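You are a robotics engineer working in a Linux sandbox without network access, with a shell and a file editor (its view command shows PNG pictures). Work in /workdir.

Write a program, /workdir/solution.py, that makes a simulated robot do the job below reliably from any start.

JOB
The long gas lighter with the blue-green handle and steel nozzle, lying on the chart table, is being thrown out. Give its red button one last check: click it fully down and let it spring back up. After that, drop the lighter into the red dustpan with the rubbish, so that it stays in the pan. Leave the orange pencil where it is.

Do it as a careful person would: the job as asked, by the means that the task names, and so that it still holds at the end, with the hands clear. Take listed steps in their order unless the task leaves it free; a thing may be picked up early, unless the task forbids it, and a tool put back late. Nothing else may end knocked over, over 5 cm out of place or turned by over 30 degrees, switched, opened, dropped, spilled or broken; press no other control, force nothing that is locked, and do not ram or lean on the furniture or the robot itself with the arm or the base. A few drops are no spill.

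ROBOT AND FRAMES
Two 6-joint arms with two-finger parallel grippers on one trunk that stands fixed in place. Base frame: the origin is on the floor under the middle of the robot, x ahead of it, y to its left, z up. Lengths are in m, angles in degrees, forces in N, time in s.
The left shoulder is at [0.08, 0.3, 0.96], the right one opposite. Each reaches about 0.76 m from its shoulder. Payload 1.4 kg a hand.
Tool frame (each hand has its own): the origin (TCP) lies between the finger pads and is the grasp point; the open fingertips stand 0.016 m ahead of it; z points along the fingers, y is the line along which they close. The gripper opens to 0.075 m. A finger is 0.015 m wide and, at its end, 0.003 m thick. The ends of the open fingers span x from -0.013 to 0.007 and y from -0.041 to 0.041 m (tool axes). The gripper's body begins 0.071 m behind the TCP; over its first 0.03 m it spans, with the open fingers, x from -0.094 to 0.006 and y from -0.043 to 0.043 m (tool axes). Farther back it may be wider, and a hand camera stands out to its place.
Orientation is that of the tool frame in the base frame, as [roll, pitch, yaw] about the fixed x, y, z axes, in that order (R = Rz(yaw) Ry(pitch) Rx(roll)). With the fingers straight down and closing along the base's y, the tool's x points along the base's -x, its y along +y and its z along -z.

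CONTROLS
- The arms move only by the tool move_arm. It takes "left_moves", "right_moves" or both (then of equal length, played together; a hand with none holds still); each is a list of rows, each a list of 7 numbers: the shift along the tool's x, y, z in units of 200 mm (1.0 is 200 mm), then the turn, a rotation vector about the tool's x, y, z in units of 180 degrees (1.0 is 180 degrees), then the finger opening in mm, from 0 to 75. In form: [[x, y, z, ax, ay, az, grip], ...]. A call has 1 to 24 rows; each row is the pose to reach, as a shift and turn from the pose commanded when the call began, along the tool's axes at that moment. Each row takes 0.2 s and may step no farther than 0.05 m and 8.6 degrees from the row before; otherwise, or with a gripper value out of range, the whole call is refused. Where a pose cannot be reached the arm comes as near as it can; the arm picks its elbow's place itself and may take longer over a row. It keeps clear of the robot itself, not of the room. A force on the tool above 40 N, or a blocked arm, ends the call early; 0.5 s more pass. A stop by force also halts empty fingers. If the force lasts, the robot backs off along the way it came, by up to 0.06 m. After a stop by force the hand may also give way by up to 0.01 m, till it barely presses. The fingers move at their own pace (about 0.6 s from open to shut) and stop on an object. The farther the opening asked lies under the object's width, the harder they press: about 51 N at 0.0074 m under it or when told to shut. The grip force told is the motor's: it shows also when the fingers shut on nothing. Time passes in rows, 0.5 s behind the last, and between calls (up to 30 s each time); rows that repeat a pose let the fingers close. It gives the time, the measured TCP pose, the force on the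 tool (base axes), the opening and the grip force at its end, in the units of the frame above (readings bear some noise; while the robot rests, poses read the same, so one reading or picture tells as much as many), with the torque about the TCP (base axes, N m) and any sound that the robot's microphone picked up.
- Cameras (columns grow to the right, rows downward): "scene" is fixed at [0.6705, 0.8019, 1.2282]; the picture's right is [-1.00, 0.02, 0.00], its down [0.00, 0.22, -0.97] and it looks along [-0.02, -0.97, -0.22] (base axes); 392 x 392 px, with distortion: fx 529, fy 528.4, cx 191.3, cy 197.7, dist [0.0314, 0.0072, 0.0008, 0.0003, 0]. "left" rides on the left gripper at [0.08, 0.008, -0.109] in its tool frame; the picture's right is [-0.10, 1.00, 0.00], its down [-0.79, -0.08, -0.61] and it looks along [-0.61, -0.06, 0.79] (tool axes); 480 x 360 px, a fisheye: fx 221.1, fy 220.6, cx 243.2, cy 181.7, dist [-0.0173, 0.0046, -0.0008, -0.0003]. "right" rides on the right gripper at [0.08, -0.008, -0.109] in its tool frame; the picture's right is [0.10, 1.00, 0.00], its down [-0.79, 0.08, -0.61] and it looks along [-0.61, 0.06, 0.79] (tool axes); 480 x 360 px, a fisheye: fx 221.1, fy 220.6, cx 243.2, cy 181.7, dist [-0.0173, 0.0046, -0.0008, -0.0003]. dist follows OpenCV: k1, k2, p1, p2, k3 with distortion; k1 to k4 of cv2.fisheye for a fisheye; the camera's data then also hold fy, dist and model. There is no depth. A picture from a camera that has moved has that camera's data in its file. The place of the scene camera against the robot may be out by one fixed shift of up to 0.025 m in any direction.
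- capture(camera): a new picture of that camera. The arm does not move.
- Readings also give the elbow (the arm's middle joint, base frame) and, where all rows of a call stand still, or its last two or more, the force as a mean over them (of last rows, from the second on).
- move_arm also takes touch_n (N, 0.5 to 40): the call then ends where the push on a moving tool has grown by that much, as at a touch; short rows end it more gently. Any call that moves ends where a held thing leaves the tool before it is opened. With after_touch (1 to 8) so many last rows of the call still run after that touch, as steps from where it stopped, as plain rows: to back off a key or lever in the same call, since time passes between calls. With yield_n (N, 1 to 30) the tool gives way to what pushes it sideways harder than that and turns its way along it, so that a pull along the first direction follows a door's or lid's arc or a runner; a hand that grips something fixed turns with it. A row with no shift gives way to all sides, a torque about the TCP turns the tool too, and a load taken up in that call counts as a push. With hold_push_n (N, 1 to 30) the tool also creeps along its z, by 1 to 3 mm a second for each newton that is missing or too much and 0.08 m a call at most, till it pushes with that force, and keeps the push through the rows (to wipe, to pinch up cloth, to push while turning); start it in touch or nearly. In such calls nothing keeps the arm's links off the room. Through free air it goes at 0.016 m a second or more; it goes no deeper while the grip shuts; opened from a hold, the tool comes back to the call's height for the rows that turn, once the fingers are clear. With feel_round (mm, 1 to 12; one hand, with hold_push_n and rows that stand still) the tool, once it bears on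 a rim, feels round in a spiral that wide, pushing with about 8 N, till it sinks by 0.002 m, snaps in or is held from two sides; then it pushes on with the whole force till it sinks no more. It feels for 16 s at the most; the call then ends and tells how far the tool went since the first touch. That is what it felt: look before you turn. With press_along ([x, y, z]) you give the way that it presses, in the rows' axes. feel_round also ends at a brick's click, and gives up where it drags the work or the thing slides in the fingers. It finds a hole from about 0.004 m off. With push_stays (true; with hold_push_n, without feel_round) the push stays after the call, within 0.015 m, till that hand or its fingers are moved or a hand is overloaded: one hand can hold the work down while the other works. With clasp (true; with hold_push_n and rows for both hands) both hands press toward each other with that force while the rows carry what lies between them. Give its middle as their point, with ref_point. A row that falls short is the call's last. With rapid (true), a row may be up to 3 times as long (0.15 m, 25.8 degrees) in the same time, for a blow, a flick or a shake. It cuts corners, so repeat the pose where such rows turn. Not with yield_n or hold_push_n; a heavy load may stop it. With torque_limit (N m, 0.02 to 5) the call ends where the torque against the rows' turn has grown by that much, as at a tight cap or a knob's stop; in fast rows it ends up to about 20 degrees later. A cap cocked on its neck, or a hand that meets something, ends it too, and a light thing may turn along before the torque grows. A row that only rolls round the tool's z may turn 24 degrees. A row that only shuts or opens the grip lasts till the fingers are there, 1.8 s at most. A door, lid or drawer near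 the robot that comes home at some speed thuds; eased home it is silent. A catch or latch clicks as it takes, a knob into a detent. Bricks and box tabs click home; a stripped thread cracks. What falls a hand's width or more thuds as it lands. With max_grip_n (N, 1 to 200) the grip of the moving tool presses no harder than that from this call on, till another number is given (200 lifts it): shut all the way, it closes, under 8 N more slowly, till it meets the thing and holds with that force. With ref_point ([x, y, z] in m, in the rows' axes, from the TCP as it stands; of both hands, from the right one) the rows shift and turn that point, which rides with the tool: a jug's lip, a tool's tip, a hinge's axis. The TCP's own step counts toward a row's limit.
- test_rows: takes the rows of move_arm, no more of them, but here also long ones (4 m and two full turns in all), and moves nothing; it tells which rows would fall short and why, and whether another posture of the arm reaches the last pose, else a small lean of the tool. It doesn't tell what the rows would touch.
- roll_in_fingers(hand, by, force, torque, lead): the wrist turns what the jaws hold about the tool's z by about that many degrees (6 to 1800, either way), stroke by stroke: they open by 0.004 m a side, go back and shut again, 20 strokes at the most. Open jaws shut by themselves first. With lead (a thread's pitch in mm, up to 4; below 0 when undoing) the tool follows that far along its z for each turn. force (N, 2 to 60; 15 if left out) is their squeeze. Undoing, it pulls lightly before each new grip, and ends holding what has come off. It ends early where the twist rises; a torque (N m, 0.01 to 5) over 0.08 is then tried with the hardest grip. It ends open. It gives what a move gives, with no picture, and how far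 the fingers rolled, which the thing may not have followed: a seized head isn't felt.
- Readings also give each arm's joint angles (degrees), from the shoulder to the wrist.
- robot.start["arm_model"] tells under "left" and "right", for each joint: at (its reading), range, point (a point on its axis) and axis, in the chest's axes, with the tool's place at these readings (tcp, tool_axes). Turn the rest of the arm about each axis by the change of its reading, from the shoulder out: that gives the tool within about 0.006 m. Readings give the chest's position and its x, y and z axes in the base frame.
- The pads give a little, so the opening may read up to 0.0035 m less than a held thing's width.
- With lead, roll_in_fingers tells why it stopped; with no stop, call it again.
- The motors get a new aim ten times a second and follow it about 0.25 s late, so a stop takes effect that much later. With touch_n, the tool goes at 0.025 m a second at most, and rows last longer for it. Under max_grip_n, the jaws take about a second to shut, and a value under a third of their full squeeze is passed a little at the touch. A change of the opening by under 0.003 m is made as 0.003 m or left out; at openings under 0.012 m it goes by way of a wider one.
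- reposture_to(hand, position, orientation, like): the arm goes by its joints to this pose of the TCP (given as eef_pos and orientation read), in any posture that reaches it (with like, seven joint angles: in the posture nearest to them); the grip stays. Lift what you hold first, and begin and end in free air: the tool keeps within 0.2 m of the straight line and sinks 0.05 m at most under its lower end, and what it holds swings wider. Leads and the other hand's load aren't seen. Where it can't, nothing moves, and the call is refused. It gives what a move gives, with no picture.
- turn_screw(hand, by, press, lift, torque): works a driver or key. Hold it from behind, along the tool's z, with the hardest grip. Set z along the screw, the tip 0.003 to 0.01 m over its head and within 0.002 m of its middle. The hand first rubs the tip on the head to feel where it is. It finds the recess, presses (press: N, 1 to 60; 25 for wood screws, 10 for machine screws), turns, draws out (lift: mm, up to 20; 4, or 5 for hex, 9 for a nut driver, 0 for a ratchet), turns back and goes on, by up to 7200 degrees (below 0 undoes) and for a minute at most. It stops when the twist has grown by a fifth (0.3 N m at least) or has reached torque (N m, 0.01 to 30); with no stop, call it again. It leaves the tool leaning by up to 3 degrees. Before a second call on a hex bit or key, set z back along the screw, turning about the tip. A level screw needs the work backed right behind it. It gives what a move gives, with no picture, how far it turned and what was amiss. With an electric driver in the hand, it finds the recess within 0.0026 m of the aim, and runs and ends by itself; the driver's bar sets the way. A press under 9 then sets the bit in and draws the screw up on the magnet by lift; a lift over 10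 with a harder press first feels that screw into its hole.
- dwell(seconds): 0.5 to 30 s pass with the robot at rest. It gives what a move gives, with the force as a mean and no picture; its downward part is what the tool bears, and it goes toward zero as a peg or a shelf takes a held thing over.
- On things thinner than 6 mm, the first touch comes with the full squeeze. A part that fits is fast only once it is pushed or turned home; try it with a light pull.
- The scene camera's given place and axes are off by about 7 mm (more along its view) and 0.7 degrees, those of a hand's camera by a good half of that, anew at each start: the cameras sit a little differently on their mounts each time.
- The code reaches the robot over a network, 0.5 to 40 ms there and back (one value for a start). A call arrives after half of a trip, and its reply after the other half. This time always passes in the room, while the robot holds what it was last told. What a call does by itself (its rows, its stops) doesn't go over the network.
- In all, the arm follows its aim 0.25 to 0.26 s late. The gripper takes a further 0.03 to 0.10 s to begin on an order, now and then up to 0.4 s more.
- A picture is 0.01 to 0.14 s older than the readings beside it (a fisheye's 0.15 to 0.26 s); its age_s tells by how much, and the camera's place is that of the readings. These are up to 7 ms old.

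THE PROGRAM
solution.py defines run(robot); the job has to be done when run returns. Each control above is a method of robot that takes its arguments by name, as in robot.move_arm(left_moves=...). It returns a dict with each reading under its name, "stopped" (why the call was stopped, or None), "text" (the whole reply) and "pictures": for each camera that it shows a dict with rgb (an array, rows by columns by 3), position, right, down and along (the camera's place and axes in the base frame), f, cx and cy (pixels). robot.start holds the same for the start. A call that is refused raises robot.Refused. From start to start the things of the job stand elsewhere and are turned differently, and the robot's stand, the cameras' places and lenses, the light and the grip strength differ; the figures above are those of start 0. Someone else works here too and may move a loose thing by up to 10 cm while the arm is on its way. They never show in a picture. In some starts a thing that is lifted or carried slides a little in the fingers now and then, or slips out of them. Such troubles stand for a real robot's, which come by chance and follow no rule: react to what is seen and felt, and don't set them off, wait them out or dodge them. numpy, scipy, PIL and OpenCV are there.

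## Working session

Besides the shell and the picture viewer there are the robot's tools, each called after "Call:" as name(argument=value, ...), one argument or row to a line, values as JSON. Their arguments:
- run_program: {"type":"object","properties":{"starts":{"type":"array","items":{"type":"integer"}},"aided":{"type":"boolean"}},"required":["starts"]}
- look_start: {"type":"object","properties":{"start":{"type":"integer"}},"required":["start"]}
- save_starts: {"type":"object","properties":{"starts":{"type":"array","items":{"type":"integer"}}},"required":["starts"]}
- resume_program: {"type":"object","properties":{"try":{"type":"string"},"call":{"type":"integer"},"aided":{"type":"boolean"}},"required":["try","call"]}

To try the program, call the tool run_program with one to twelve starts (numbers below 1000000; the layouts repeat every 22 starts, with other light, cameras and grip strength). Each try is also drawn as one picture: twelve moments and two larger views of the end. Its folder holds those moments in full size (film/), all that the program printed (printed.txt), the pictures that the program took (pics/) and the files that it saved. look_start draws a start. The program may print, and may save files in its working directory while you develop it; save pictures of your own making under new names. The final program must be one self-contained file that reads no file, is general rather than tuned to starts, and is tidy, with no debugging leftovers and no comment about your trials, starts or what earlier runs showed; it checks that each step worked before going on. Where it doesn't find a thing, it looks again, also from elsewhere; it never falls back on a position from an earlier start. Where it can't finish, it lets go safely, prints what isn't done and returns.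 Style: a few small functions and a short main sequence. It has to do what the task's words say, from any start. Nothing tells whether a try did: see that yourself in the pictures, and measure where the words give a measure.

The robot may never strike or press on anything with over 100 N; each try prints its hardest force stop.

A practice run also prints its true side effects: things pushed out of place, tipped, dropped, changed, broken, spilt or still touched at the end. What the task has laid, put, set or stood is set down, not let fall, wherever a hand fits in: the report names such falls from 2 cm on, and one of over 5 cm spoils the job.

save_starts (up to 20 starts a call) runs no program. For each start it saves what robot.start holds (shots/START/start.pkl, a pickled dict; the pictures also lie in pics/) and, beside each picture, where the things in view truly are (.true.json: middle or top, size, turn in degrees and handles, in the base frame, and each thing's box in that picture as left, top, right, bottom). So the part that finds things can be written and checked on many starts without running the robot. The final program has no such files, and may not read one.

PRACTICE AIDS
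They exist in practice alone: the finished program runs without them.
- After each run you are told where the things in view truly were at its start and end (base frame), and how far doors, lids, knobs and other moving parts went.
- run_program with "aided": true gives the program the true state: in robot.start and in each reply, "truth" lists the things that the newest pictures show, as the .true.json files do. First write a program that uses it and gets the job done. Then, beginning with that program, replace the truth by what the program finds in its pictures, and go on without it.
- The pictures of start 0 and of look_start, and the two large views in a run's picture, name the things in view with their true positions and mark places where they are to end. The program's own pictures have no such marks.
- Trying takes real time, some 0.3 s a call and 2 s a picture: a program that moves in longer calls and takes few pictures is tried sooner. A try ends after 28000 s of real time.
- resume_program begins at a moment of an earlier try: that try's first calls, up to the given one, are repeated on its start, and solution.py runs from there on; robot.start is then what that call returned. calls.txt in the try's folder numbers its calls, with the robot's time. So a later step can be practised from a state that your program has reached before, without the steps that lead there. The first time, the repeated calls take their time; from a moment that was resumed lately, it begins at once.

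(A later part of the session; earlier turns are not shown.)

View /tmp/m0.png

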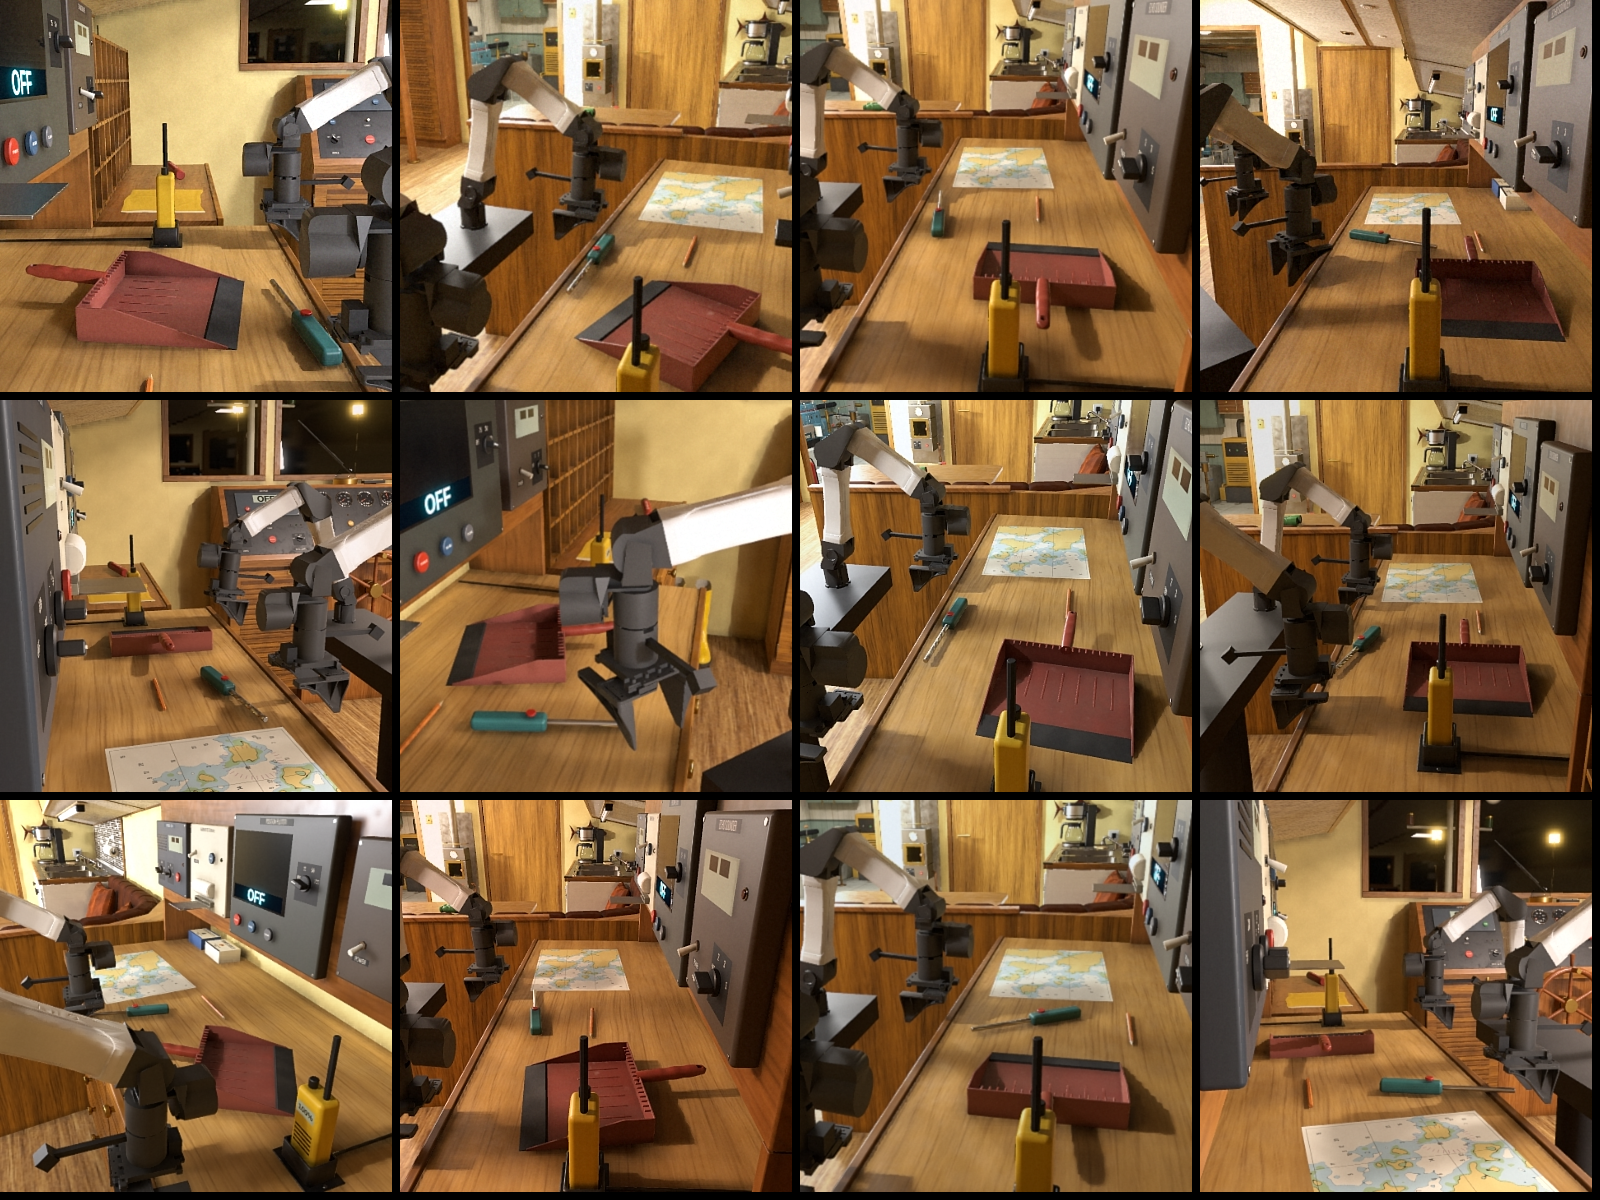

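View /tmp/m12.png

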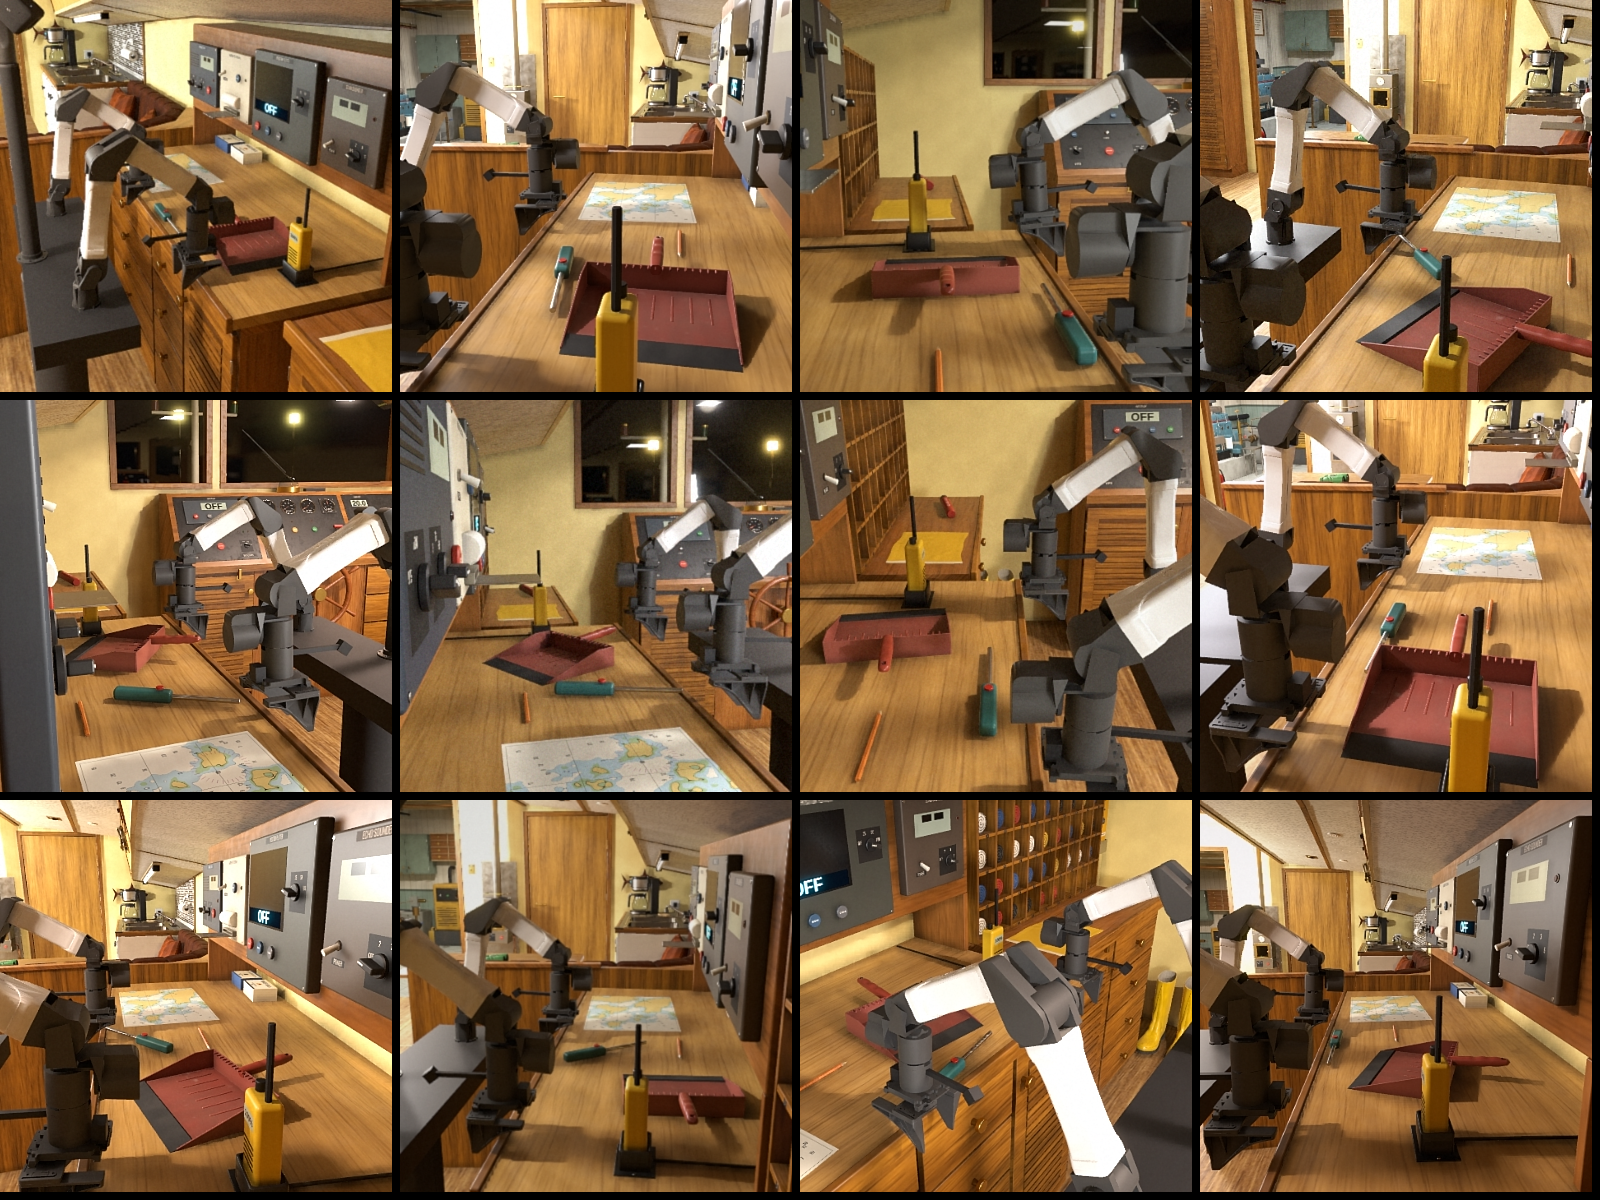

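```bash
cd /workdir; ls; cat > /tmp/z.py <<'E'
import pickle,numpy as np
from PIL import Image
def crop(s,c,box,k):
    d=pickle.load(open(f'/workdir/shots/{s}/start.pkl','rb'))
    im=Image.fromarray(d['pictures'][c]['rgb']).crop(box)
    return im.resize((im.width*k,im.height*k),Image.BICUBIC)
W=Image.new('RGB',(1500,1100))
W.paste(crop(0,'scene',(10,230,370,380),4),(0,0))
W.paste(crop(5,'scene',(40,190,300,360),3),(0,600))
W.paste(crop(6,'scene',(110,180,350,370),3),(780,580))
W.save('/tmp/z.png')
E
python3 /tmp/z.py; python3 - <<'E'
import json,pickle
for s in [3,5,25,27]:
    print(s)
    d=pickle.load(open(f'/workdir/shots/{s}/start.pkl','rb')); print(d['text'])
    T={}
    for c in ['scene','left','right']:
        for t in json.load(open(f'/workdir/shots/{s}/pics/000_{c}.true.json'))['things']:
            T.setdefault(t['name'],t)
    for n,t in T.items(): print('  ',n,t['centre'],t.get('yaw'),t.get('axis'))
E
```

```text
pics
shots
start0
tbl.py
3
time: 0.0
left_eef_pos: [0.3973, 0.3013, 0.8858]
left_orientation: [179.8, 0.3, 179.8]
left_wrist_force: [0.8, 1.0, -0.2]
left_wrist_torque: [0.03, -0.02, -0.02]
left_gripper_width: 0.0751
left_gripper_force: 0.0
left_joint angles: [-0.1, 26.5, 0.0, 93.3, 59.9, 90.2, -0.3]
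left_elbow: [0.198, 0.3001, 1.1962]
right_eef_pos: [0.3005, -0.2437, 0.8844]
right_orientation: [179.5, 0.4, 180.0]
right_wrist_force: [-1.0, 0.1, -0.2]
right_wrist_torque: [0.02, -0.01, 0.0]
right_gripper_width: 0.0751
right_gripper_force: 0.0
right_joint angles: [11.0, 7.6, 0.0, 118.7, 53.2, 89.6, 11.0]
right_elbow: [0.1138, -0.29, 1.222]
chest position: [-0.0002, 0.0003, 0.96]
chest axes: [[1.0, 0.0, 0.0], [0.0, 1.0, 0.0], [0.0, 0.0, 1.0]]
   lighter button [0.598, -0.224, 0.909] None [0.0, 0.0, -1.0]
   long gas lighter [0.611, -0.253, 0.892] -66.0 None
   dustpan [0.566, -0.569, 0.912] -135.0 None
   pilot book door latch [0.21, -0.434, 0.84] None [0.71, -0.71, 0.0]
   top navigation drawer [0.524, -0.368, 0.724] None [-0.71, 0.71, 0.0]
   third navigation drawer [0.524, -0.368, 0.543] None [-0.71, 0.71, 0.0]
5
time: 0.0
left_eef_pos: [0.1587, 0.5329, 0.9809]
left_orientation: [-179.3, -0.3, -179.8]
left_wrist_force: [-0.4, -0.3, -0.2]
left_wrist_torque: [0.0, -0.02, -0.01]
left_gripper_width: 0.0749
left_gripper_force: 0.0
left_joint angles: [-58.6, 0.9, 0.0, 103.6, 76.2, 89.9, -58.4]
left_elbow: [0.0729, 0.321, 1.2239]
right_eef_pos: [0.3978, -0.3003, 0.8844]
right_orientation: [179.6, 0.1, -179.9]
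right_wrist_force: [-0.3, -0.6, 0.2]
right_wrist_torque: [0.01, 0.02, 0.01]
right_gripper_width: 0.0749
right_gripper_force: 0.1
right_joint angles: [-0.2, 26.8, 0.0, 93.3, 59.8, 89.6, -0.3]
right_elbow: [0.1989, -0.3013, 1.1958]
chest position: [-0.0, -0.0001, 0.9601]
chest axes: [[1.0, 0.0, 0.0], [0.0, 1.0, 0.0], [0.0, 0.0, 1.0]]
   lighter button [0.361, 0.616, 0.909] None [0.0, 0.0, -1.0]
   long gas lighter [0.343, 0.589, 0.892] -123.0 None
   dustpan [0.576, 0.488, 0.912] 62.0 None
   top navigation drawer [0.404, 0.488, 0.724] None [-0.71, -0.71, 0.0]
   harbour chart [0.042, 0.877, 0.88] None None
   chart pencil [0.446, 0.771, 0.884] -45.0 None
   plotter power button [0.462, 0.73, 1.15] None [0.71, 0.71, 0.0]
   plotter mark button [0.515, 0.677, 1.15] None [0.71, 0.71, 0.0]
25
time: 0.0
left_eef_pos: [0.3977, 0.3006, 0.8853]
left_orientation: [179.8, 0.2, 179.7]
left_wrist_force: [0.1, 0.2, -0.4]
left_wrist_torque: [0.01, 0.0, -0.03]
left_gripper_width: 0.0749
left_gripper_force: 0.0
left_joint angles: [0.1, 26.7, 0.0, 93.2, 59.9, 90.2, -0.3]
left_elbow: [0.1988, 0.3001, 1.196]
right_eef_pos: [0.3003, -0.2438, 0.8844]
right_orientation: [179.5, 0.4, 180.0]
right_wrist_force: [-0.2, -0.9, 0.1]
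right_wrist_torque: [-0.01, -0.01, 0.02]
right_gripper_width: 0.0749
right_gripper_force: 0.1
right_joint angles: [10.9, 7.6, 0.0, 118.7, 53.2, 89.6, 11.0]
right_elbow: [0.114, -0.29, 1.2218]
chest position: [0.0001, 0.0001, 0.96]
chest axes: [[1.0, 0.0, 0.0], [0.0, 1.0, 0.0], [0.0, 0.0, 1.0]]
   lighter button [0.598, -0.224, 0.909] None [0.0, 0.0, -1.0]
   long gas lighter [0.611, -0.253, 0.892] -66.0 None
   dustpan [0.566, -0.569, 0.912] -135.0 None
   pilot book door latch [0.21, -0.434, 0.84] None [0.71, -0.71, 0.0]
   top navigation drawer [0.524, -0.368, 0.724] None [-0.71, 0.71, 0.0]
   third navigation drawer [0.524, -0.368, 0.543] None [-0.71, 0.71, 0.0]
27
time: 0.0
left_eef_pos: [0.1591, 0.5333, 0.9814]
left_orientation: [-179.4, -0.3, -179.8]
left_wrist_force: [-0.3, -0.1, -0.2]
left_wrist_torque: [0.0, 0.01, -0.01]
left_gripper_width: 0.0751
left_gripper_force: 0.1
left_joint angles: [-58.6, 1.0, 0.0, 103.4, 76.3, 89.9, -58.4]
left_elbow: [0.073, 0.321, 1.2241]
right_eef_pos: [0.3977, -0.3023, 0.8843]
right_orientation: [-179.7, 0.1, -179.9]
right_wrist_force: [0.2, -0.5, 0.5]
right_wrist_torque: [-0.01, -0.02, -0.03]
right_gripper_width: 0.0751
right_gripper_force: 0.0
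right_joint angles: [-0.2, 26.8, 0.0, 93.3, 59.8, 90.3, -0.3]
right_elbow: [0.1989, -0.3, 1.1962]
chest position: [0.0001, -0.0, 0.9599]
chest axes: [[1.0, 0.0, 0.0], [0.0, 1.0, 0.0], [0.0, 0.0, 1.0]]
   long gas lighter [0.343, 0.589, 0.892] -123.0 None
   dustpan [0.576, 0.488, 0.912] 62.0 None
   top navigation drawer [0.404, 0.488, 0.724] None [-0.71, -0.71, 0.0]
   harbour chart [0.042, 0.877, 0.88] None None
   chart pencil [0.446, 0.771, 0.884] -45.0 None
   plotter power button [0.462, 0.73, 1.15] None [0.71, 0.71, 0.0]
   plotter mark button [0.515, 0.677, 1.15] None [0.71, 0.71, 0.0]
   top chart drawer [0.034, 0.854, 0.743] None [-0.71, -0.71, 0.0]
```

View /tmp/z.png

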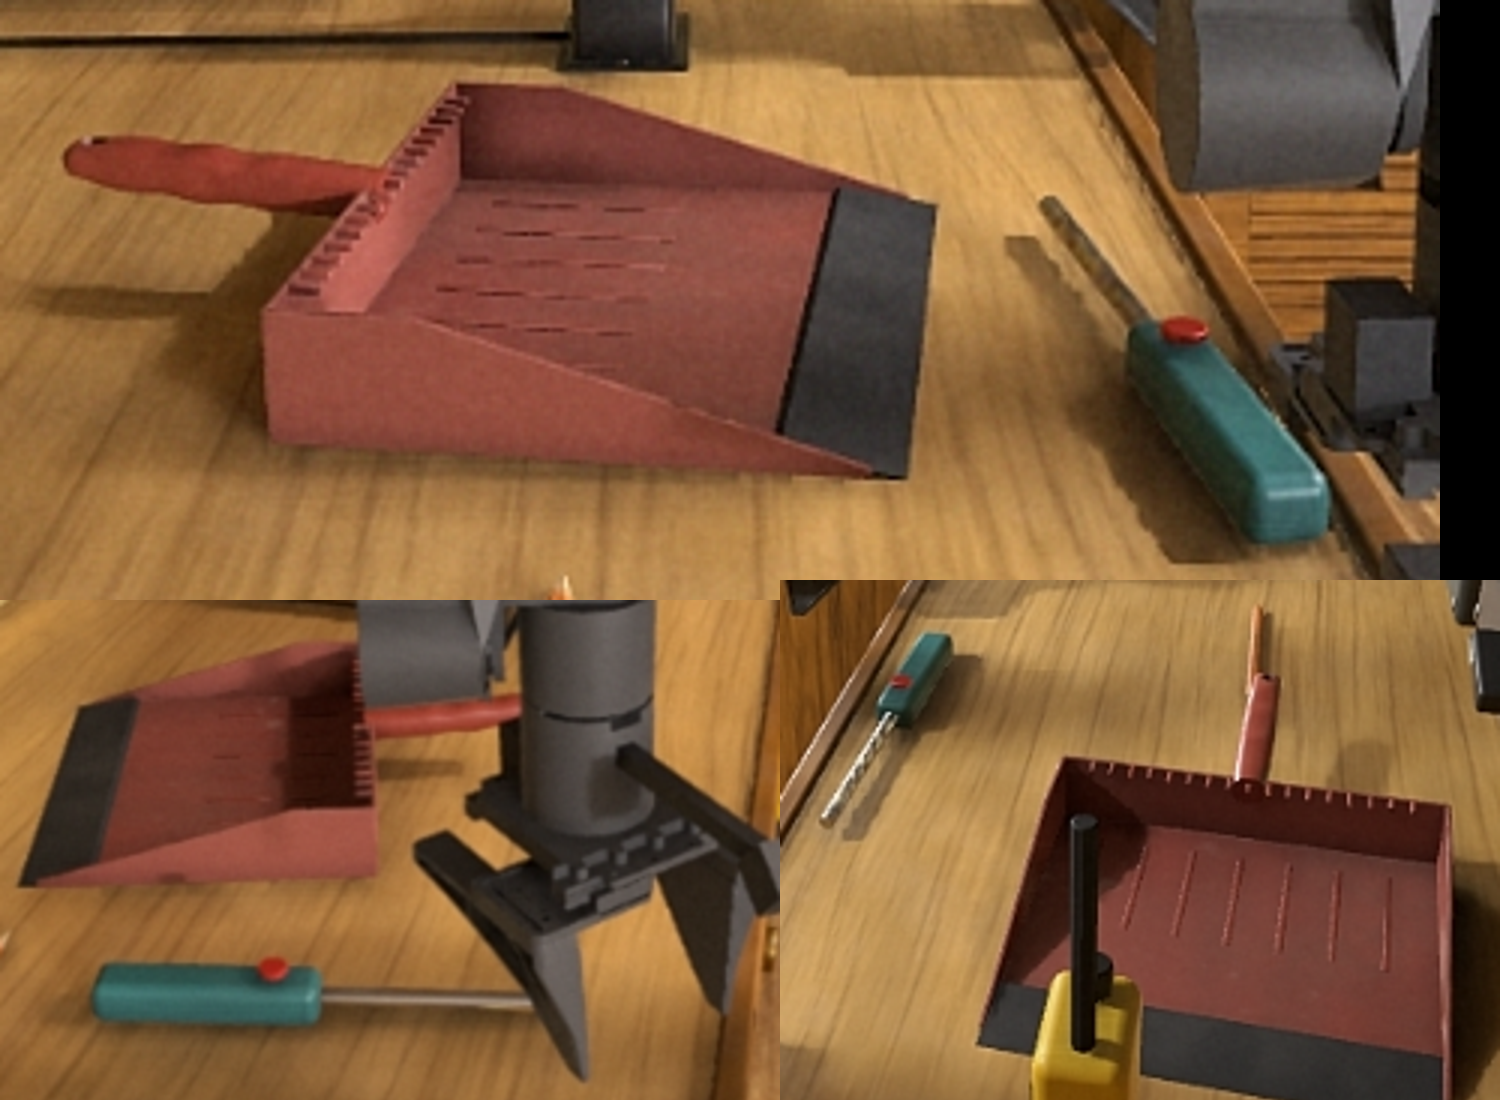

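```bash
mkdir -p /workdir/dev && cd /workdir/dev && cat > kin.py <<'E'
import numpy as np
from scipy.spatial.transform import Rotation as Rot

UP = np.array([0.0, 0.0, 1.0])


def unit(v):
    v = np.asarray(v, float)
    return v / np.maximum(np.linalg.norm(v, axis=-1, keepdims=True), 1e-12)


def turn(vector):
    return Rot.from_rotvec(vector).as_matrix()


def dot(a, b):
    return (a * b).sum(-1)


class Chain:
    """Closed-form kinematics of one arm: swivel, three pitch joints, wrist yaw and roll."""

    def __init__(self, model, chest):
        pts = np.array(model["point"]) + chest
        axes = np.array(model["tool_axes"]).T
        tcp = np.array(model["tcp"]) + chest
        self.base = np.array([pts[0][0], pts[0][1], pts[1][2]])
        self.offset = np.linalg.norm(pts[1][:2] - pts[0][:2])
        self.upper = np.linalg.norm(pts[3] - pts[1])
        self.fore = np.linalg.norm(pts[4] - pts[3])
        z = unit(model["axis"][6])
        wrist = pts[6] + z * dot(pts[5] - pts[6], z)
        self.link = np.linalg.norm(wrist - pts[4])
        self.wrist = axes.T @ (wrist - tcp)
        self.zero = np.zeros(6)
        self.sign = np.ones(6)
        keep = [0, 1, 3, 4, 5, 6]
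        q, _ = self.solve(tcp, axes)
        self.zero = np.array(model["at"])[keep] - q
        self.range = np.array(model["range"])[keep]

    def solve(self, p, R):
        w = p + R @ self.wrist - self.base
        swivel = np.arctan2(w[..., 1], w[..., 0])
        er = np.stack([np.cos(swivel), np.sin(swivel), 0 * swivel], -1)
        et = np.cross(UP, er)
        x, y, z = R[..., 0], R[..., 1], R[..., 2]
        side = np.arcsin(np.clip(dot(z, et), -1, 1))
        d = unit(z - et * dot(z, et)[..., None])
        n = np.cross(d, et)
        roll = np.arctan2(dot(y, n), -dot(x, n))
        j = w - self.link * d - self.offset * er
        r, h = dot(j, er), j[..., 2]
        c = (r * r + h * h - self.upper ** 2 - self.fore ** 2) / (2 * self.upper * self.fore)
        bend = np.arccos(np.clip(c, -1, 1))
        lift = np.arctan2(r, h) - np.arctan2(self.fore * np.sin(bend), self.upper + self.fore * np.cos(bend))
        pitch = (np.arctan2(dot(d, er), d[..., 2]) - lift - bend + np.pi) % (2 * np.pi) - np.pi
        return np.degrees(np.stack([swivel, lift, bend, pitch, side, roll], -1)), c
E
python3 - <<'E'
import pickle,numpy as np,sys
sys.path.insert(0,'/workdir/dev')
from kin import *
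np.set_printoptions(precision=4,suppress=True,linewidth=160)
for s in [0,1,3,5]:
    d=pickle.load(open(f'/workdir/shots/{s}/start.pkl','rb'))
    for h in ['left','right']:
        m=d['arm_model'][h]
        c=Chain(m,np.array(d['chest position']))
        R=Rot.from_euler('xyz',d[h+'_orientation'],degrees=True).as_matrix()
        print(s,h,c.base,c.offset.round(4),c.upper.round(4),c.fore.round(4),c.link.round(4),c.wrist)
        print('    ',c.solve(np.array(d[h+'_eef_pos']),R)[0],m['at'],c.zero)
E
```

```text
0 left [0.06   0.3    0.9602] 0.02 0.264 0.2523 0.074 [-0.044  -0.     -0.1663]
     [-0.2312 26.6645 79.4767 73.6606 -0.4009  0.2688] [0.22, 26.63, 0.0, 93.23, 59.89, 89.59, -0.32] [  0.4385   0.02    13.7289 -13.7567  89.9959  -0.6441]
0 right [ 0.06   -0.3     0.9602] 0.02 0.264 0.2523 0.0739 [-0.044  -0.0001 -0.1664]
     [-0.0244 26.6735 79.6902 73.4379  0.4008 -0.2244] [-0.05, 26.71, 0.0, 93.37, 59.75, 89.6, -0.26] [  0.0014  -0.0034  13.759  -13.7541  89.2045  -0.0036]
1 left [0.0599 0.3    0.96  ] 0.02 0.264 0.2523 0.074 [-0.044   0.0001 -0.1662]
     [  0.2785   7.7856 104.3604  67.256   -0.4029   0.2785] [-0.26, 7.8, 0.0, 118.15, 53.46, 89.63, -0.26] [ -0.5219   0.0147  13.7387 -13.7492  90.0051  -0.5238]
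1 right [ 0.0599 -0.3     0.96  ] 0.02 0.264 0.2523 0.074 [-0.044   0.     -0.1663]
     [ -0.3237   7.8904 104.4209  67.0899   0.3023  -0.2237] [-0.34, 7.87, 0.0, 118.22, 53.32, 89.68, -0.25] [ -0.0039   0.0166  13.7543 -13.7669  89.3557  -0.0089]
3 left [0.0598 0.3003 0.96  ] 0.02 0.264 0.2523 0.074 [-0.044   0.     -0.1663]
     [ 0.0428 26.5065 79.5795 73.6132  0.1987  0.2428] [-0.05, 26.53, 0.0, 93.33, 59.89, 90.23, -0.29] [ -0.1031   0.0204  13.7472 -13.7653  89.9953  -0.5791]
3 right [ 0.0598 -0.2997  0.96  ] 0.02 0.264 0.2522 0.0739 [-0.044  -0.     -0.1664]
     [ 10.8885   7.6667 104.8713  66.9747   0.4154  10.8885] [10.95, 7.59, 0.0, 118.68, 53.24, 89.57, 10.97] [  0.0038  -0.0206  13.7663 -13.7495  89.1388   0.0029]
5 left [0.06   0.2999 0.9601] 0.02 0.264 0.2523 0.074 [-0.0441 -0.     -0.1663]
     [58.5869  0.921  89.7862 90.0462 -0.1115 58.3858] [-58.59, 0.9, 0.0, 103.6, 76.23, 89.88, -58.41] [-117.168     0.0193   13.7304  -13.7528   89.9989 -116.8135]
5 right [ 0.06   -0.3001  0.9601] 0.02 0.264 0.2522 0.074 [-0.044  -0.0001 -0.1663]
     [-0.2006 26.8772 79.4368 73.5881  0.4005 -0.3007] [-0.22, 26.83, 0.0, 93.25, 59.79, 89.59, -0.32] [  0.0007  -0.0168  13.7746 -13.7576  89.177    0.003 ]
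```

```bash
cd /workdir/dev && cat > base0.py <<'E'
import pickle
LOG = []

def tool(heading, tilt, roll=0.0, side=0.0):
    """fingers down, tilted outward by tilt along heading, then rolled about z"""
    R0 = np.diag([-1.0, 1.0, -1.0])
    return turn([0, 0, np.radians(heading)]) @ turn([0, -np.radians(tilt), 0]) @ R0 @ turn([np.radians(side),0,0]) @ turn([0, 0, np.radians(roll)])

class Arm:
    def __init__(self, robot, name):
        self.robot, self.name, self.grip = robot, name, 75
        self.chain = Chain(robot.start["arm_model"][name], np.array(robot.start["chest position"]))
        self.read(robot.start)
    def read(self, r):
        self.last = r
        self.p = np.array(r[self.name + "_eef_pos"])
        self.R = Rot.from_euler("xyz", r[self.name + "_orientation"], degrees=True).as_matrix()
        self.f = np.array(r[self.name + "_wrist_force"])
        return r
    def rows(self, rows, **kw):
        r = self.read(self.robot.move_arm(**{self.name + "_moves": [[float(x) for x in w] for w in rows]}, **kw))
        LOG.append(('move', r))
        if r['stopped']: print('STOP', r['stopped'])
        return r
    def go(self, p, R=None, step=0.04, **kw):
        R = self.R if R is None else R
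        d = self.R.T @ (np.array(p) - self.p)
        a = Rot.from_matrix(self.R.T @ R).as_rotvec()
        n = int(max(1, np.ceil(np.linalg.norm(d) / step), np.ceil(np.degrees(np.linalg.norm(a)) / 8)))
        r = self.rows([[*(d * k / n / 0.2), *(a * k / n / np.pi), self.grip] for k in range(1, n + 1)], **kw)
        print('go err mm', ((self.p - p) * 1000).round(1), 'deg', np.degrees(Rot.from_matrix(self.R @ R.T).as_rotvec()).round(1), 'F', self.f, 'q', r[self.name+'_joint angles'], 'pics', list(r['pictures']))
        return r
    def fingers(self, g, **kw):
        self.grip = g
        return self.rows([[0, 0, 0, 0, 0, 0, g]] * 2, **kw)
    def snap(self, cam=None):
        r = self.robot.capture(camera=cam or self.name)
        LOG.append(('cap', r))
        return r

def dump():
    pickle.dump(LOG, open('log.pkl', 'wb'))
E
cat > e1.py <<'E'
def run(robot):
    T = {t['name']: t for t in robot.start['truth']} if isinstance(robot.start['truth'], list) else {t['name']: t for t in robot.start['truth']['things']}
    LOG.append(('start', robot.start))
    L = Arm(robot, 'left'); Rr = Arm(robot, 'right')
    r = L.go(L.p + [0, 0, 0.15]); print(r['text']); print(list(r))
    Rr.go(Rr.p + [0, 0, 0.15])
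    L.go([0.42, 0.17, 1.12], tool(-20, 30)); r = L.snap(); print(r['text']); print(list(r))
    Rr.go([0.42, -0.17, 1.12], tool(20, 30)); Rr.snap()
    L.snap('scene')
    Rr.go([0.33, -0.3, 1.1], tool(0, 10))
    b = np.array(T['lighter button']['centre'])
    yaw = T['long gas lighter']['yaw']
    R = tool(yaw, 0)
    print(L.chain.solve(b + [0, 0, 0.1], R))
    L.go(b + [0, 0, 0.12], R); L.snap()
    L.go(b + [0, 0, 0.07], R); L.snap()
    L.fingers(0); L.snap()
    L.go(b + [0, 0, 0.04], R); L.snap(); L.snap('scene')
    L.go(b + [0, 0, 0.12], R)
    L.go([0.62, 0.08, 1.04], tool(-20, 50, 80)); L.snap(); L.snap('scene')
    L.go([0.62, 0.08, 1.04], tool(-20, 50, 0)); L.snap(); L.snap('scene')
    L.go([0.62, 0.08, 1.04], tool(-20, 50, -80)); L.snap(); L.snap('scene')
    dump()
E
cat kin.py base0.py e1.py > ../solution.py
```

```text
(no output)
```

Call:
run_program(
  starts=[0],
  aided=true,
)

```text
start 0: the program ran to its end; ended at 20 s after 27 calls; force stops 0; side effects: none; picture: runs/003_start0/film.png
truly, at the start (base frame, m): lighter button middle [0.492, 0.131, 0.909], slid to -0.0 (shut 0.0, open 0.003); long gas lighter middle [0.497, 0.099, 0.892], turned -83.0 degrees; dustpan middle [0.743, 0.034, 0.912], turned 171.0 degrees; pilot book door latch middle [0.455, -0.158, 0.84], turned to 0.0 degrees (shut 0.0, open 90.0); chart pencil middle [0.7, 0.319, 0.884], turned -90.0 degrees; portable radio middle [0.7, -0.3, 1.015], turned -90.0 degrees; top navigation drawer middle [0.631, 0.11, 0.724], slid to 0.0 (shut 0.0, open 0.336); pilot book door middle [0.471, -0.239, 0.476], turned to 0.0 degrees (shut 0.0, open 105.0); harbour chart middle [0.65, 0.64, 0.88], its own corners [[0.489, 0.842, 0.88], [0.511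, 0.422, 0.88], [0.811, 0.438, 0.881], [0.789, 0.858, 0.88]], 100% lying open; top chart drawer middle [0.628, 0.63, 0.743], slid to 0.0 (shut 0.0, open 0.336)
truly, at the end (base frame, m): lighter button middle [0.492, 0.131, 0.909], slid to -0.0 (shut 0.0, open 0.003); long gas lighter middle [0.497, 0.099, 0.892], turned -83.0 degrees; dustpan middle [0.743, 0.034, 0.912], turned 171.0 degrees; plotter clear button middle [0.843, 0.09, 1.15], slid to -0.0 (shut 0.0, open 0.003); plotter mark button middle [0.843, 0.165, 1.15], slid to -0.0 (shut 0.0, open 0.003); chart pencil middle [0.7, 0.319, 0.884], turned -90.0 degrees; pilot book door latch middle [0.455, -0.158, 0.84], turned to 0.0 degrees (shut 0.0, open 90.0); top navigation drawer middle [0.631, 0.11, 0.724], slid to 0.0 (shut 0.0, open 0.336); plotter power button middle [0.843, 0.24, 1.15], slid to -0.0 (shut 0.0, open 0.003); anchor watch knob middle [0.839, -0.018, 1.28], turned to 0.0 degrees (shut 0.0, open 150.0); portable radio middle [0.7, -0.3, 1.015], turned -90.0 degrees; echo sounder switch middle [0.835, -0.185, 1.199], turned to -24.0 degrees (shut -24.0, open 24.0)
truly, parts that move: lighter button slides from 0 (shut) to 3 (open) mm: -0 at the start, -0 to -0 on the way, -0 at the end; pilot book door latch turns from 0 (shut) to 90 (open) degrees: 0 at the start, 0 to 0 on the way, 0 at the end; top navigation drawer slides from 0 (shut) to 336 (open) mm: 0 at the start, 0 to 0 on the way, 0 at the end; pilot book door turns from 0 (shut) to 105 (open) degrees: 0 at the start, 0 to 0 on the way, 0 at the end; top chart drawer slides from 0 (shut) to 336 (open) mm: 0 at the start, 0 to 0 on the way, 0 at the end; plotter mark button slides from 0 (shut) to 3 (open) mm: -0 at the start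, -0 to -0 on the way, -0 at the end; plotter power button slides from 0 (shut) to 3 (open) mm: -0 at the start, -0 to -0 on the way, -0 at the end; plotter clear button slides from 0 (shut) to 3 (open) mm: -0 at the start, -0 to -0 on the way, -0 at the end
es)
right_eef_pos: [0.3974, -0.2992, 0.8846]
right_orientation: [179.6, 0.2, -179.8]
right_wrist_force: [-0.2, 0.8, -0.9]
right_wrist_torque: [0.01, 0.02, 0.0]
right_gripper_width: 0.075
right_gripper_force: 0.1
right_joint angles: [-0.1, 26.7, 0.0, 93.4, 59.7, 89.6, -0.3]
right_elbow: [0.1989, -0.3, 1.196]
left joints allow a turn about the tool's z of: [120.0, -120.0]
chest position: [0.0, -0.0, 0.9602]
chest axes: [[1.0, 0.0, 0.0], [0.0, 1.0, 0.0], [0.0, 0.0, 1.0]]
['stopped', 'text', 'time', 'left_eef_pos', 'left_orientation', 'left_wrist_force', 'left_wrist_torque', 'left_gripper_width', 'left_gripper_force', 'left_joint angles', 'left_elbow', 'left hand out of reach, approached as far as the arm can', 'right_eef_pos', 'right_orientation', 'right_wrist_force', 'right_wrist_torque', 'right_gripper_width', 'right_gripper_force', 'right_joint angles', 'right_elbow', "left joints allow a turn about the tool's z of", 'chest position', 'chest axes', 'truth', 'pictures']
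go err mm [ -1.2  -0.5 -24.1] deg [ 0.  -0.2 -0. ] F [4.1 0.6 1.4] q [-0.1, 25.0, 0.0, 66.8, 87.7, 89.6, -0.3] pics []
go err mm [ 2.4  1.3 -4.9] deg [-0.2  1.   0.3] F [3.4 0.4 1. ] q [19.3, 15.7, 0.0, 56.5, 78.7, 89.3, -0.1] pics []
taken
['stopped', 'text', 'taken', 'truth', 'pictures']
go err mm [-0.1  1.6 -5.4] deg [-0.3  1.5  0.1] F [ 0.4 -0.1 -3. ] q [20.0, 16.0, 0.0, 56.0, 79.5, 89.8, 0.0] pics []
go err mm [41.4 52.2  6.6] deg [ 1.4 -8.9  8.1] F [2.7 0.7 2.4] q [9.2, 9.0, 0.0, 64.5, 87.5, 89.7, 1.2] pics []
(array([-25.92874675,  58.20765061,   0.        , 121.79234939,
         0.        ,  57.07125325]), np.float64(1.2581993066842136))
go err mm [-50.4  30.5  66.9] deg [-17.9 -15.2  44.5] F [ 3.5 -1.   3.4] q [20.7, 27.5, 0.0, 42.5, 87.2, 87.5, -16.7] pics []
go err mm [-45.7  23.8  98.3] deg [-15.6 -12.9  38.1] F [ 1.  -0.9  1.8] q [21.6, 30.4, 0.0, 42.2, 87.7, 86.8, -22.4] pics []
go err mm [-31.9  18.1  87. ] deg [-10.8  -9.4  25.6] F [-6.4  3.4 -4.6] q [22.7, 36.4, 0.0, 42.3, 87.5, 86.7, -34.2] pics []
go err mm [-31.2  17.4   6.1] deg [-10.6  -9.3  24.6] F [-2.5  0.2 -1.1] q [22.8, 36.7, 0.0, 42.0, 87.7, 86.7, -35.1] pics []
go err mm [-2.2 -1.2 -6.2] deg [0.1 0.8 0. ] F [ 9.6 -5.1  3.1] q [27.2, 36.1, 0.0, 62.3, 32.5, 95.4, -75.2] pics []
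go err mm [ 0.7 -1.9  6.8] deg [ 0.3 -1.  -1. ] F [ 5.3 -1.7  2.6] q [21.9, 45.5, 0.0, 38.0, 45.8, 91.1, 0.1] pics []
go err mm [  0.4   0.1 -14.5] deg [ 0.7  1.5 -0. ] F [ 8.  -2.4  1.8] q [16.7, 36.4, 0.0, 63.0, 32.3, 87.6, 77.7] pics []
```

```bash
cd /workdir/runs/003_start0; ls . pics film; head -30 printed.txt; cat calls.txt | head -40; cat > /workdir/dev/sheet.py <<'E'
import sys,glob
from PIL import Image, ImageDraw
def sheet(files,out,cols=3,k=1):
    ims=[Image.open(f).convert('RGB') for f in files]
    w=max(i.width for i in ims)*k;h=max(i.height for i in ims)*k
    W=Image.new('RGB',(cols*w,((len(ims)+cols-1)//cols)*h))
    for i,(im,f) in enumerate(zip(ims,files)):
        im=im.resize((im.width*k,im.height*k),Image.BICUBIC); ImageDraw.Draw(im).text((2,2),f.split('/')[-1],fill=(0,255,0))
        W.paste(im,((i%cols)*w,(i//cols)*h))
    W.save(out)
if __name__=='__main__':
    sheet(sys.argv[3:],sys.argv[1],int(sys.argv[2]))
E
python3 /workdir/dev/sheet.py /tmp/s.png 3 $(ls pics/*.png | grep -v 000_ | grep -v scene)
```

```text
.:
calls.txt
film
film.png
log.pkl
pics
printed.txt
solution.py

film:
00_0s.png
01_6s.png
02_6s.png
03_6s.png
04_12s.png
05_12s.png
06_12s.png
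07_15s.png
08_17s.png
09_20s.png
10_20s.png
11_20s.png

pics:
000_left.json
000_left.png
000_right.json
000_right.png
000_scene.json
000_scene.png
004_left.json
004_left.png
007_right.json
007_right.png
008_scene.json
008_scene.png
011_left.json
011_left.png
013_left.json
013_left.png
015_left.json
015_left.png
018_left.json
018_left.png
019_scene.json
019_scene.png
022_left.json
022_left.png
023_scene.json
023_scene.png
025_left.json
025_left.png
026_scene.json
026_scene.png
028_left.json
028_left.png
029_scene.json
029_scene.png
go err mm [ -1.   -0.5 -25.9] deg [-0.  -0.2 -0.1] F [-3.7  0.  -2.5] q [0.3, 25.1, 0.0, 66.9, 87.6, 89.6, -0.3] pics []
time: 1.3
left_eef_pos: [0.3967, 0.2972, 1.0097]
left_orientation: [-179.6, 0.4, 179.4]
left_wrist_force: [-3.7, 0.0, -2.5]
left_wrist_torque: [-0.01, -0.06, 0.0]
left_gripper_width: 0.075
left_gripper_force: 0.1
left_joint angles: [0.3, 25.1, 0.0, 66.9, 87.6, 89.6, -0.3]
left_elbow: [0.192, 0.299, 1.1988]
left hand out of reach, approached as far as the arm can: row 4 (row 4: joint 4 at its end (1 is at the shoulder); short by 0.026 m and 0.0 degrees)
right_eef_pos: [0.3974, -0.2992, 0.8846]
right_orientation: [179.6, 0.2, -179.8]
right_wrist_force: [-0.2, 0.8, -0.9]
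right_wrist_torque: [0.01, 0.02, 0.0]
right_gripper_width: 0.075
right_gripper_force: 0.1
right_joint angles: [-0.1, 26.7, 0.0, 93.4, 59.7, 89.6, -0.3]
right_elbow: [0.1989, -0.3, 1.196]
left joints allow a turn about the tool's z of: [120.0, -120.0]
chest position: [0.0, -0.0, 0.9602]
chest axes: [[1.0, 0.0, 0.0], [0.0, 1.0, 0.0], [0.0, 0.0, 1.0]]
['stopped', 'text', 'time', 'left_eef_pos', 'left_orientation', 'left_wrist_force', 'left_wrist_torque', 'left_gripper_width', 'left_gripper_force', 'left_joint angles', 'left_elbow', 'left hand out of reach, approached as far as the arm can', 'right_eef_pos', 'right_orientation', 'right_wrist_force', 'right_wrist_torque', 'right_gripper_width', 'right_gripper_force', 'right_joint angles', 'right_elbow', "left joints allow a turn about the tool's z of", 'chest position', 'chest axes', 'truth', 'pictures']
go err mm [ -1.2  -0.5 -24.1] deg [ 0.  -0.2 -0. ] F [4.1 0.6 1.4] q [-0.1, 25.0, 0.0, 66.8, 87.7, 89.6, -0.3] pics []
go err mm [ 2.4  1.3 -4.9] deg [-0.2  1.   0.3] F [3.4 0.4 1. ] q [19.3, 15.7, 0.0, 56.5, 78.7, 89.3, -0.1] pics []
taken
['stopped', 'text', 'taken', 'truth', 'pictures']
go err mm [-0.1  1.6 -5.4] deg [-0.3  1.5  0.1] F [ 0.4 -0.1 -3. ] q [20.0, 16.0, 0.0, 56.0, 79.5, 89.8, 0.0] pics []
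go err mm [41.4 52.2  6.6] deg [ 1.4 -8.9  8.1] F [2.7 0.7 2.4] q [9.2, 9.0, 0.0, 64.5, 87.5, 89.7, 1.2] pics []
(array([-25.92874675,  58.20765061,   0.        , 121.79234939,
1 1.3 s move_arm
2 2.6 s move_arm
3 4.2 s move_arm
4 4.2 s capture
5 5.7 s move_arm
6 5.7 s capture
7 5.7 s capture
8 7.0 s move_arm
9 8.1 s move_arm
10 8.1 s capture
11 9.1 s move_arm
12 9.1 s capture
13 10.4 s move_arm
14 10.4 s capture
15 11.5 s move_arm
16 11.5 s capture
17 11.5 s capture
18 12.2 s move_arm
19 14.5 s move_arm
20 14.6 s capture
21 14.6 s capture
22 17.1 s move_arm
23 17.1 s capture
24 17.1 s capture
25 19.8 s move_arm
26 19.8 s capture
27 19.9 s capture
```

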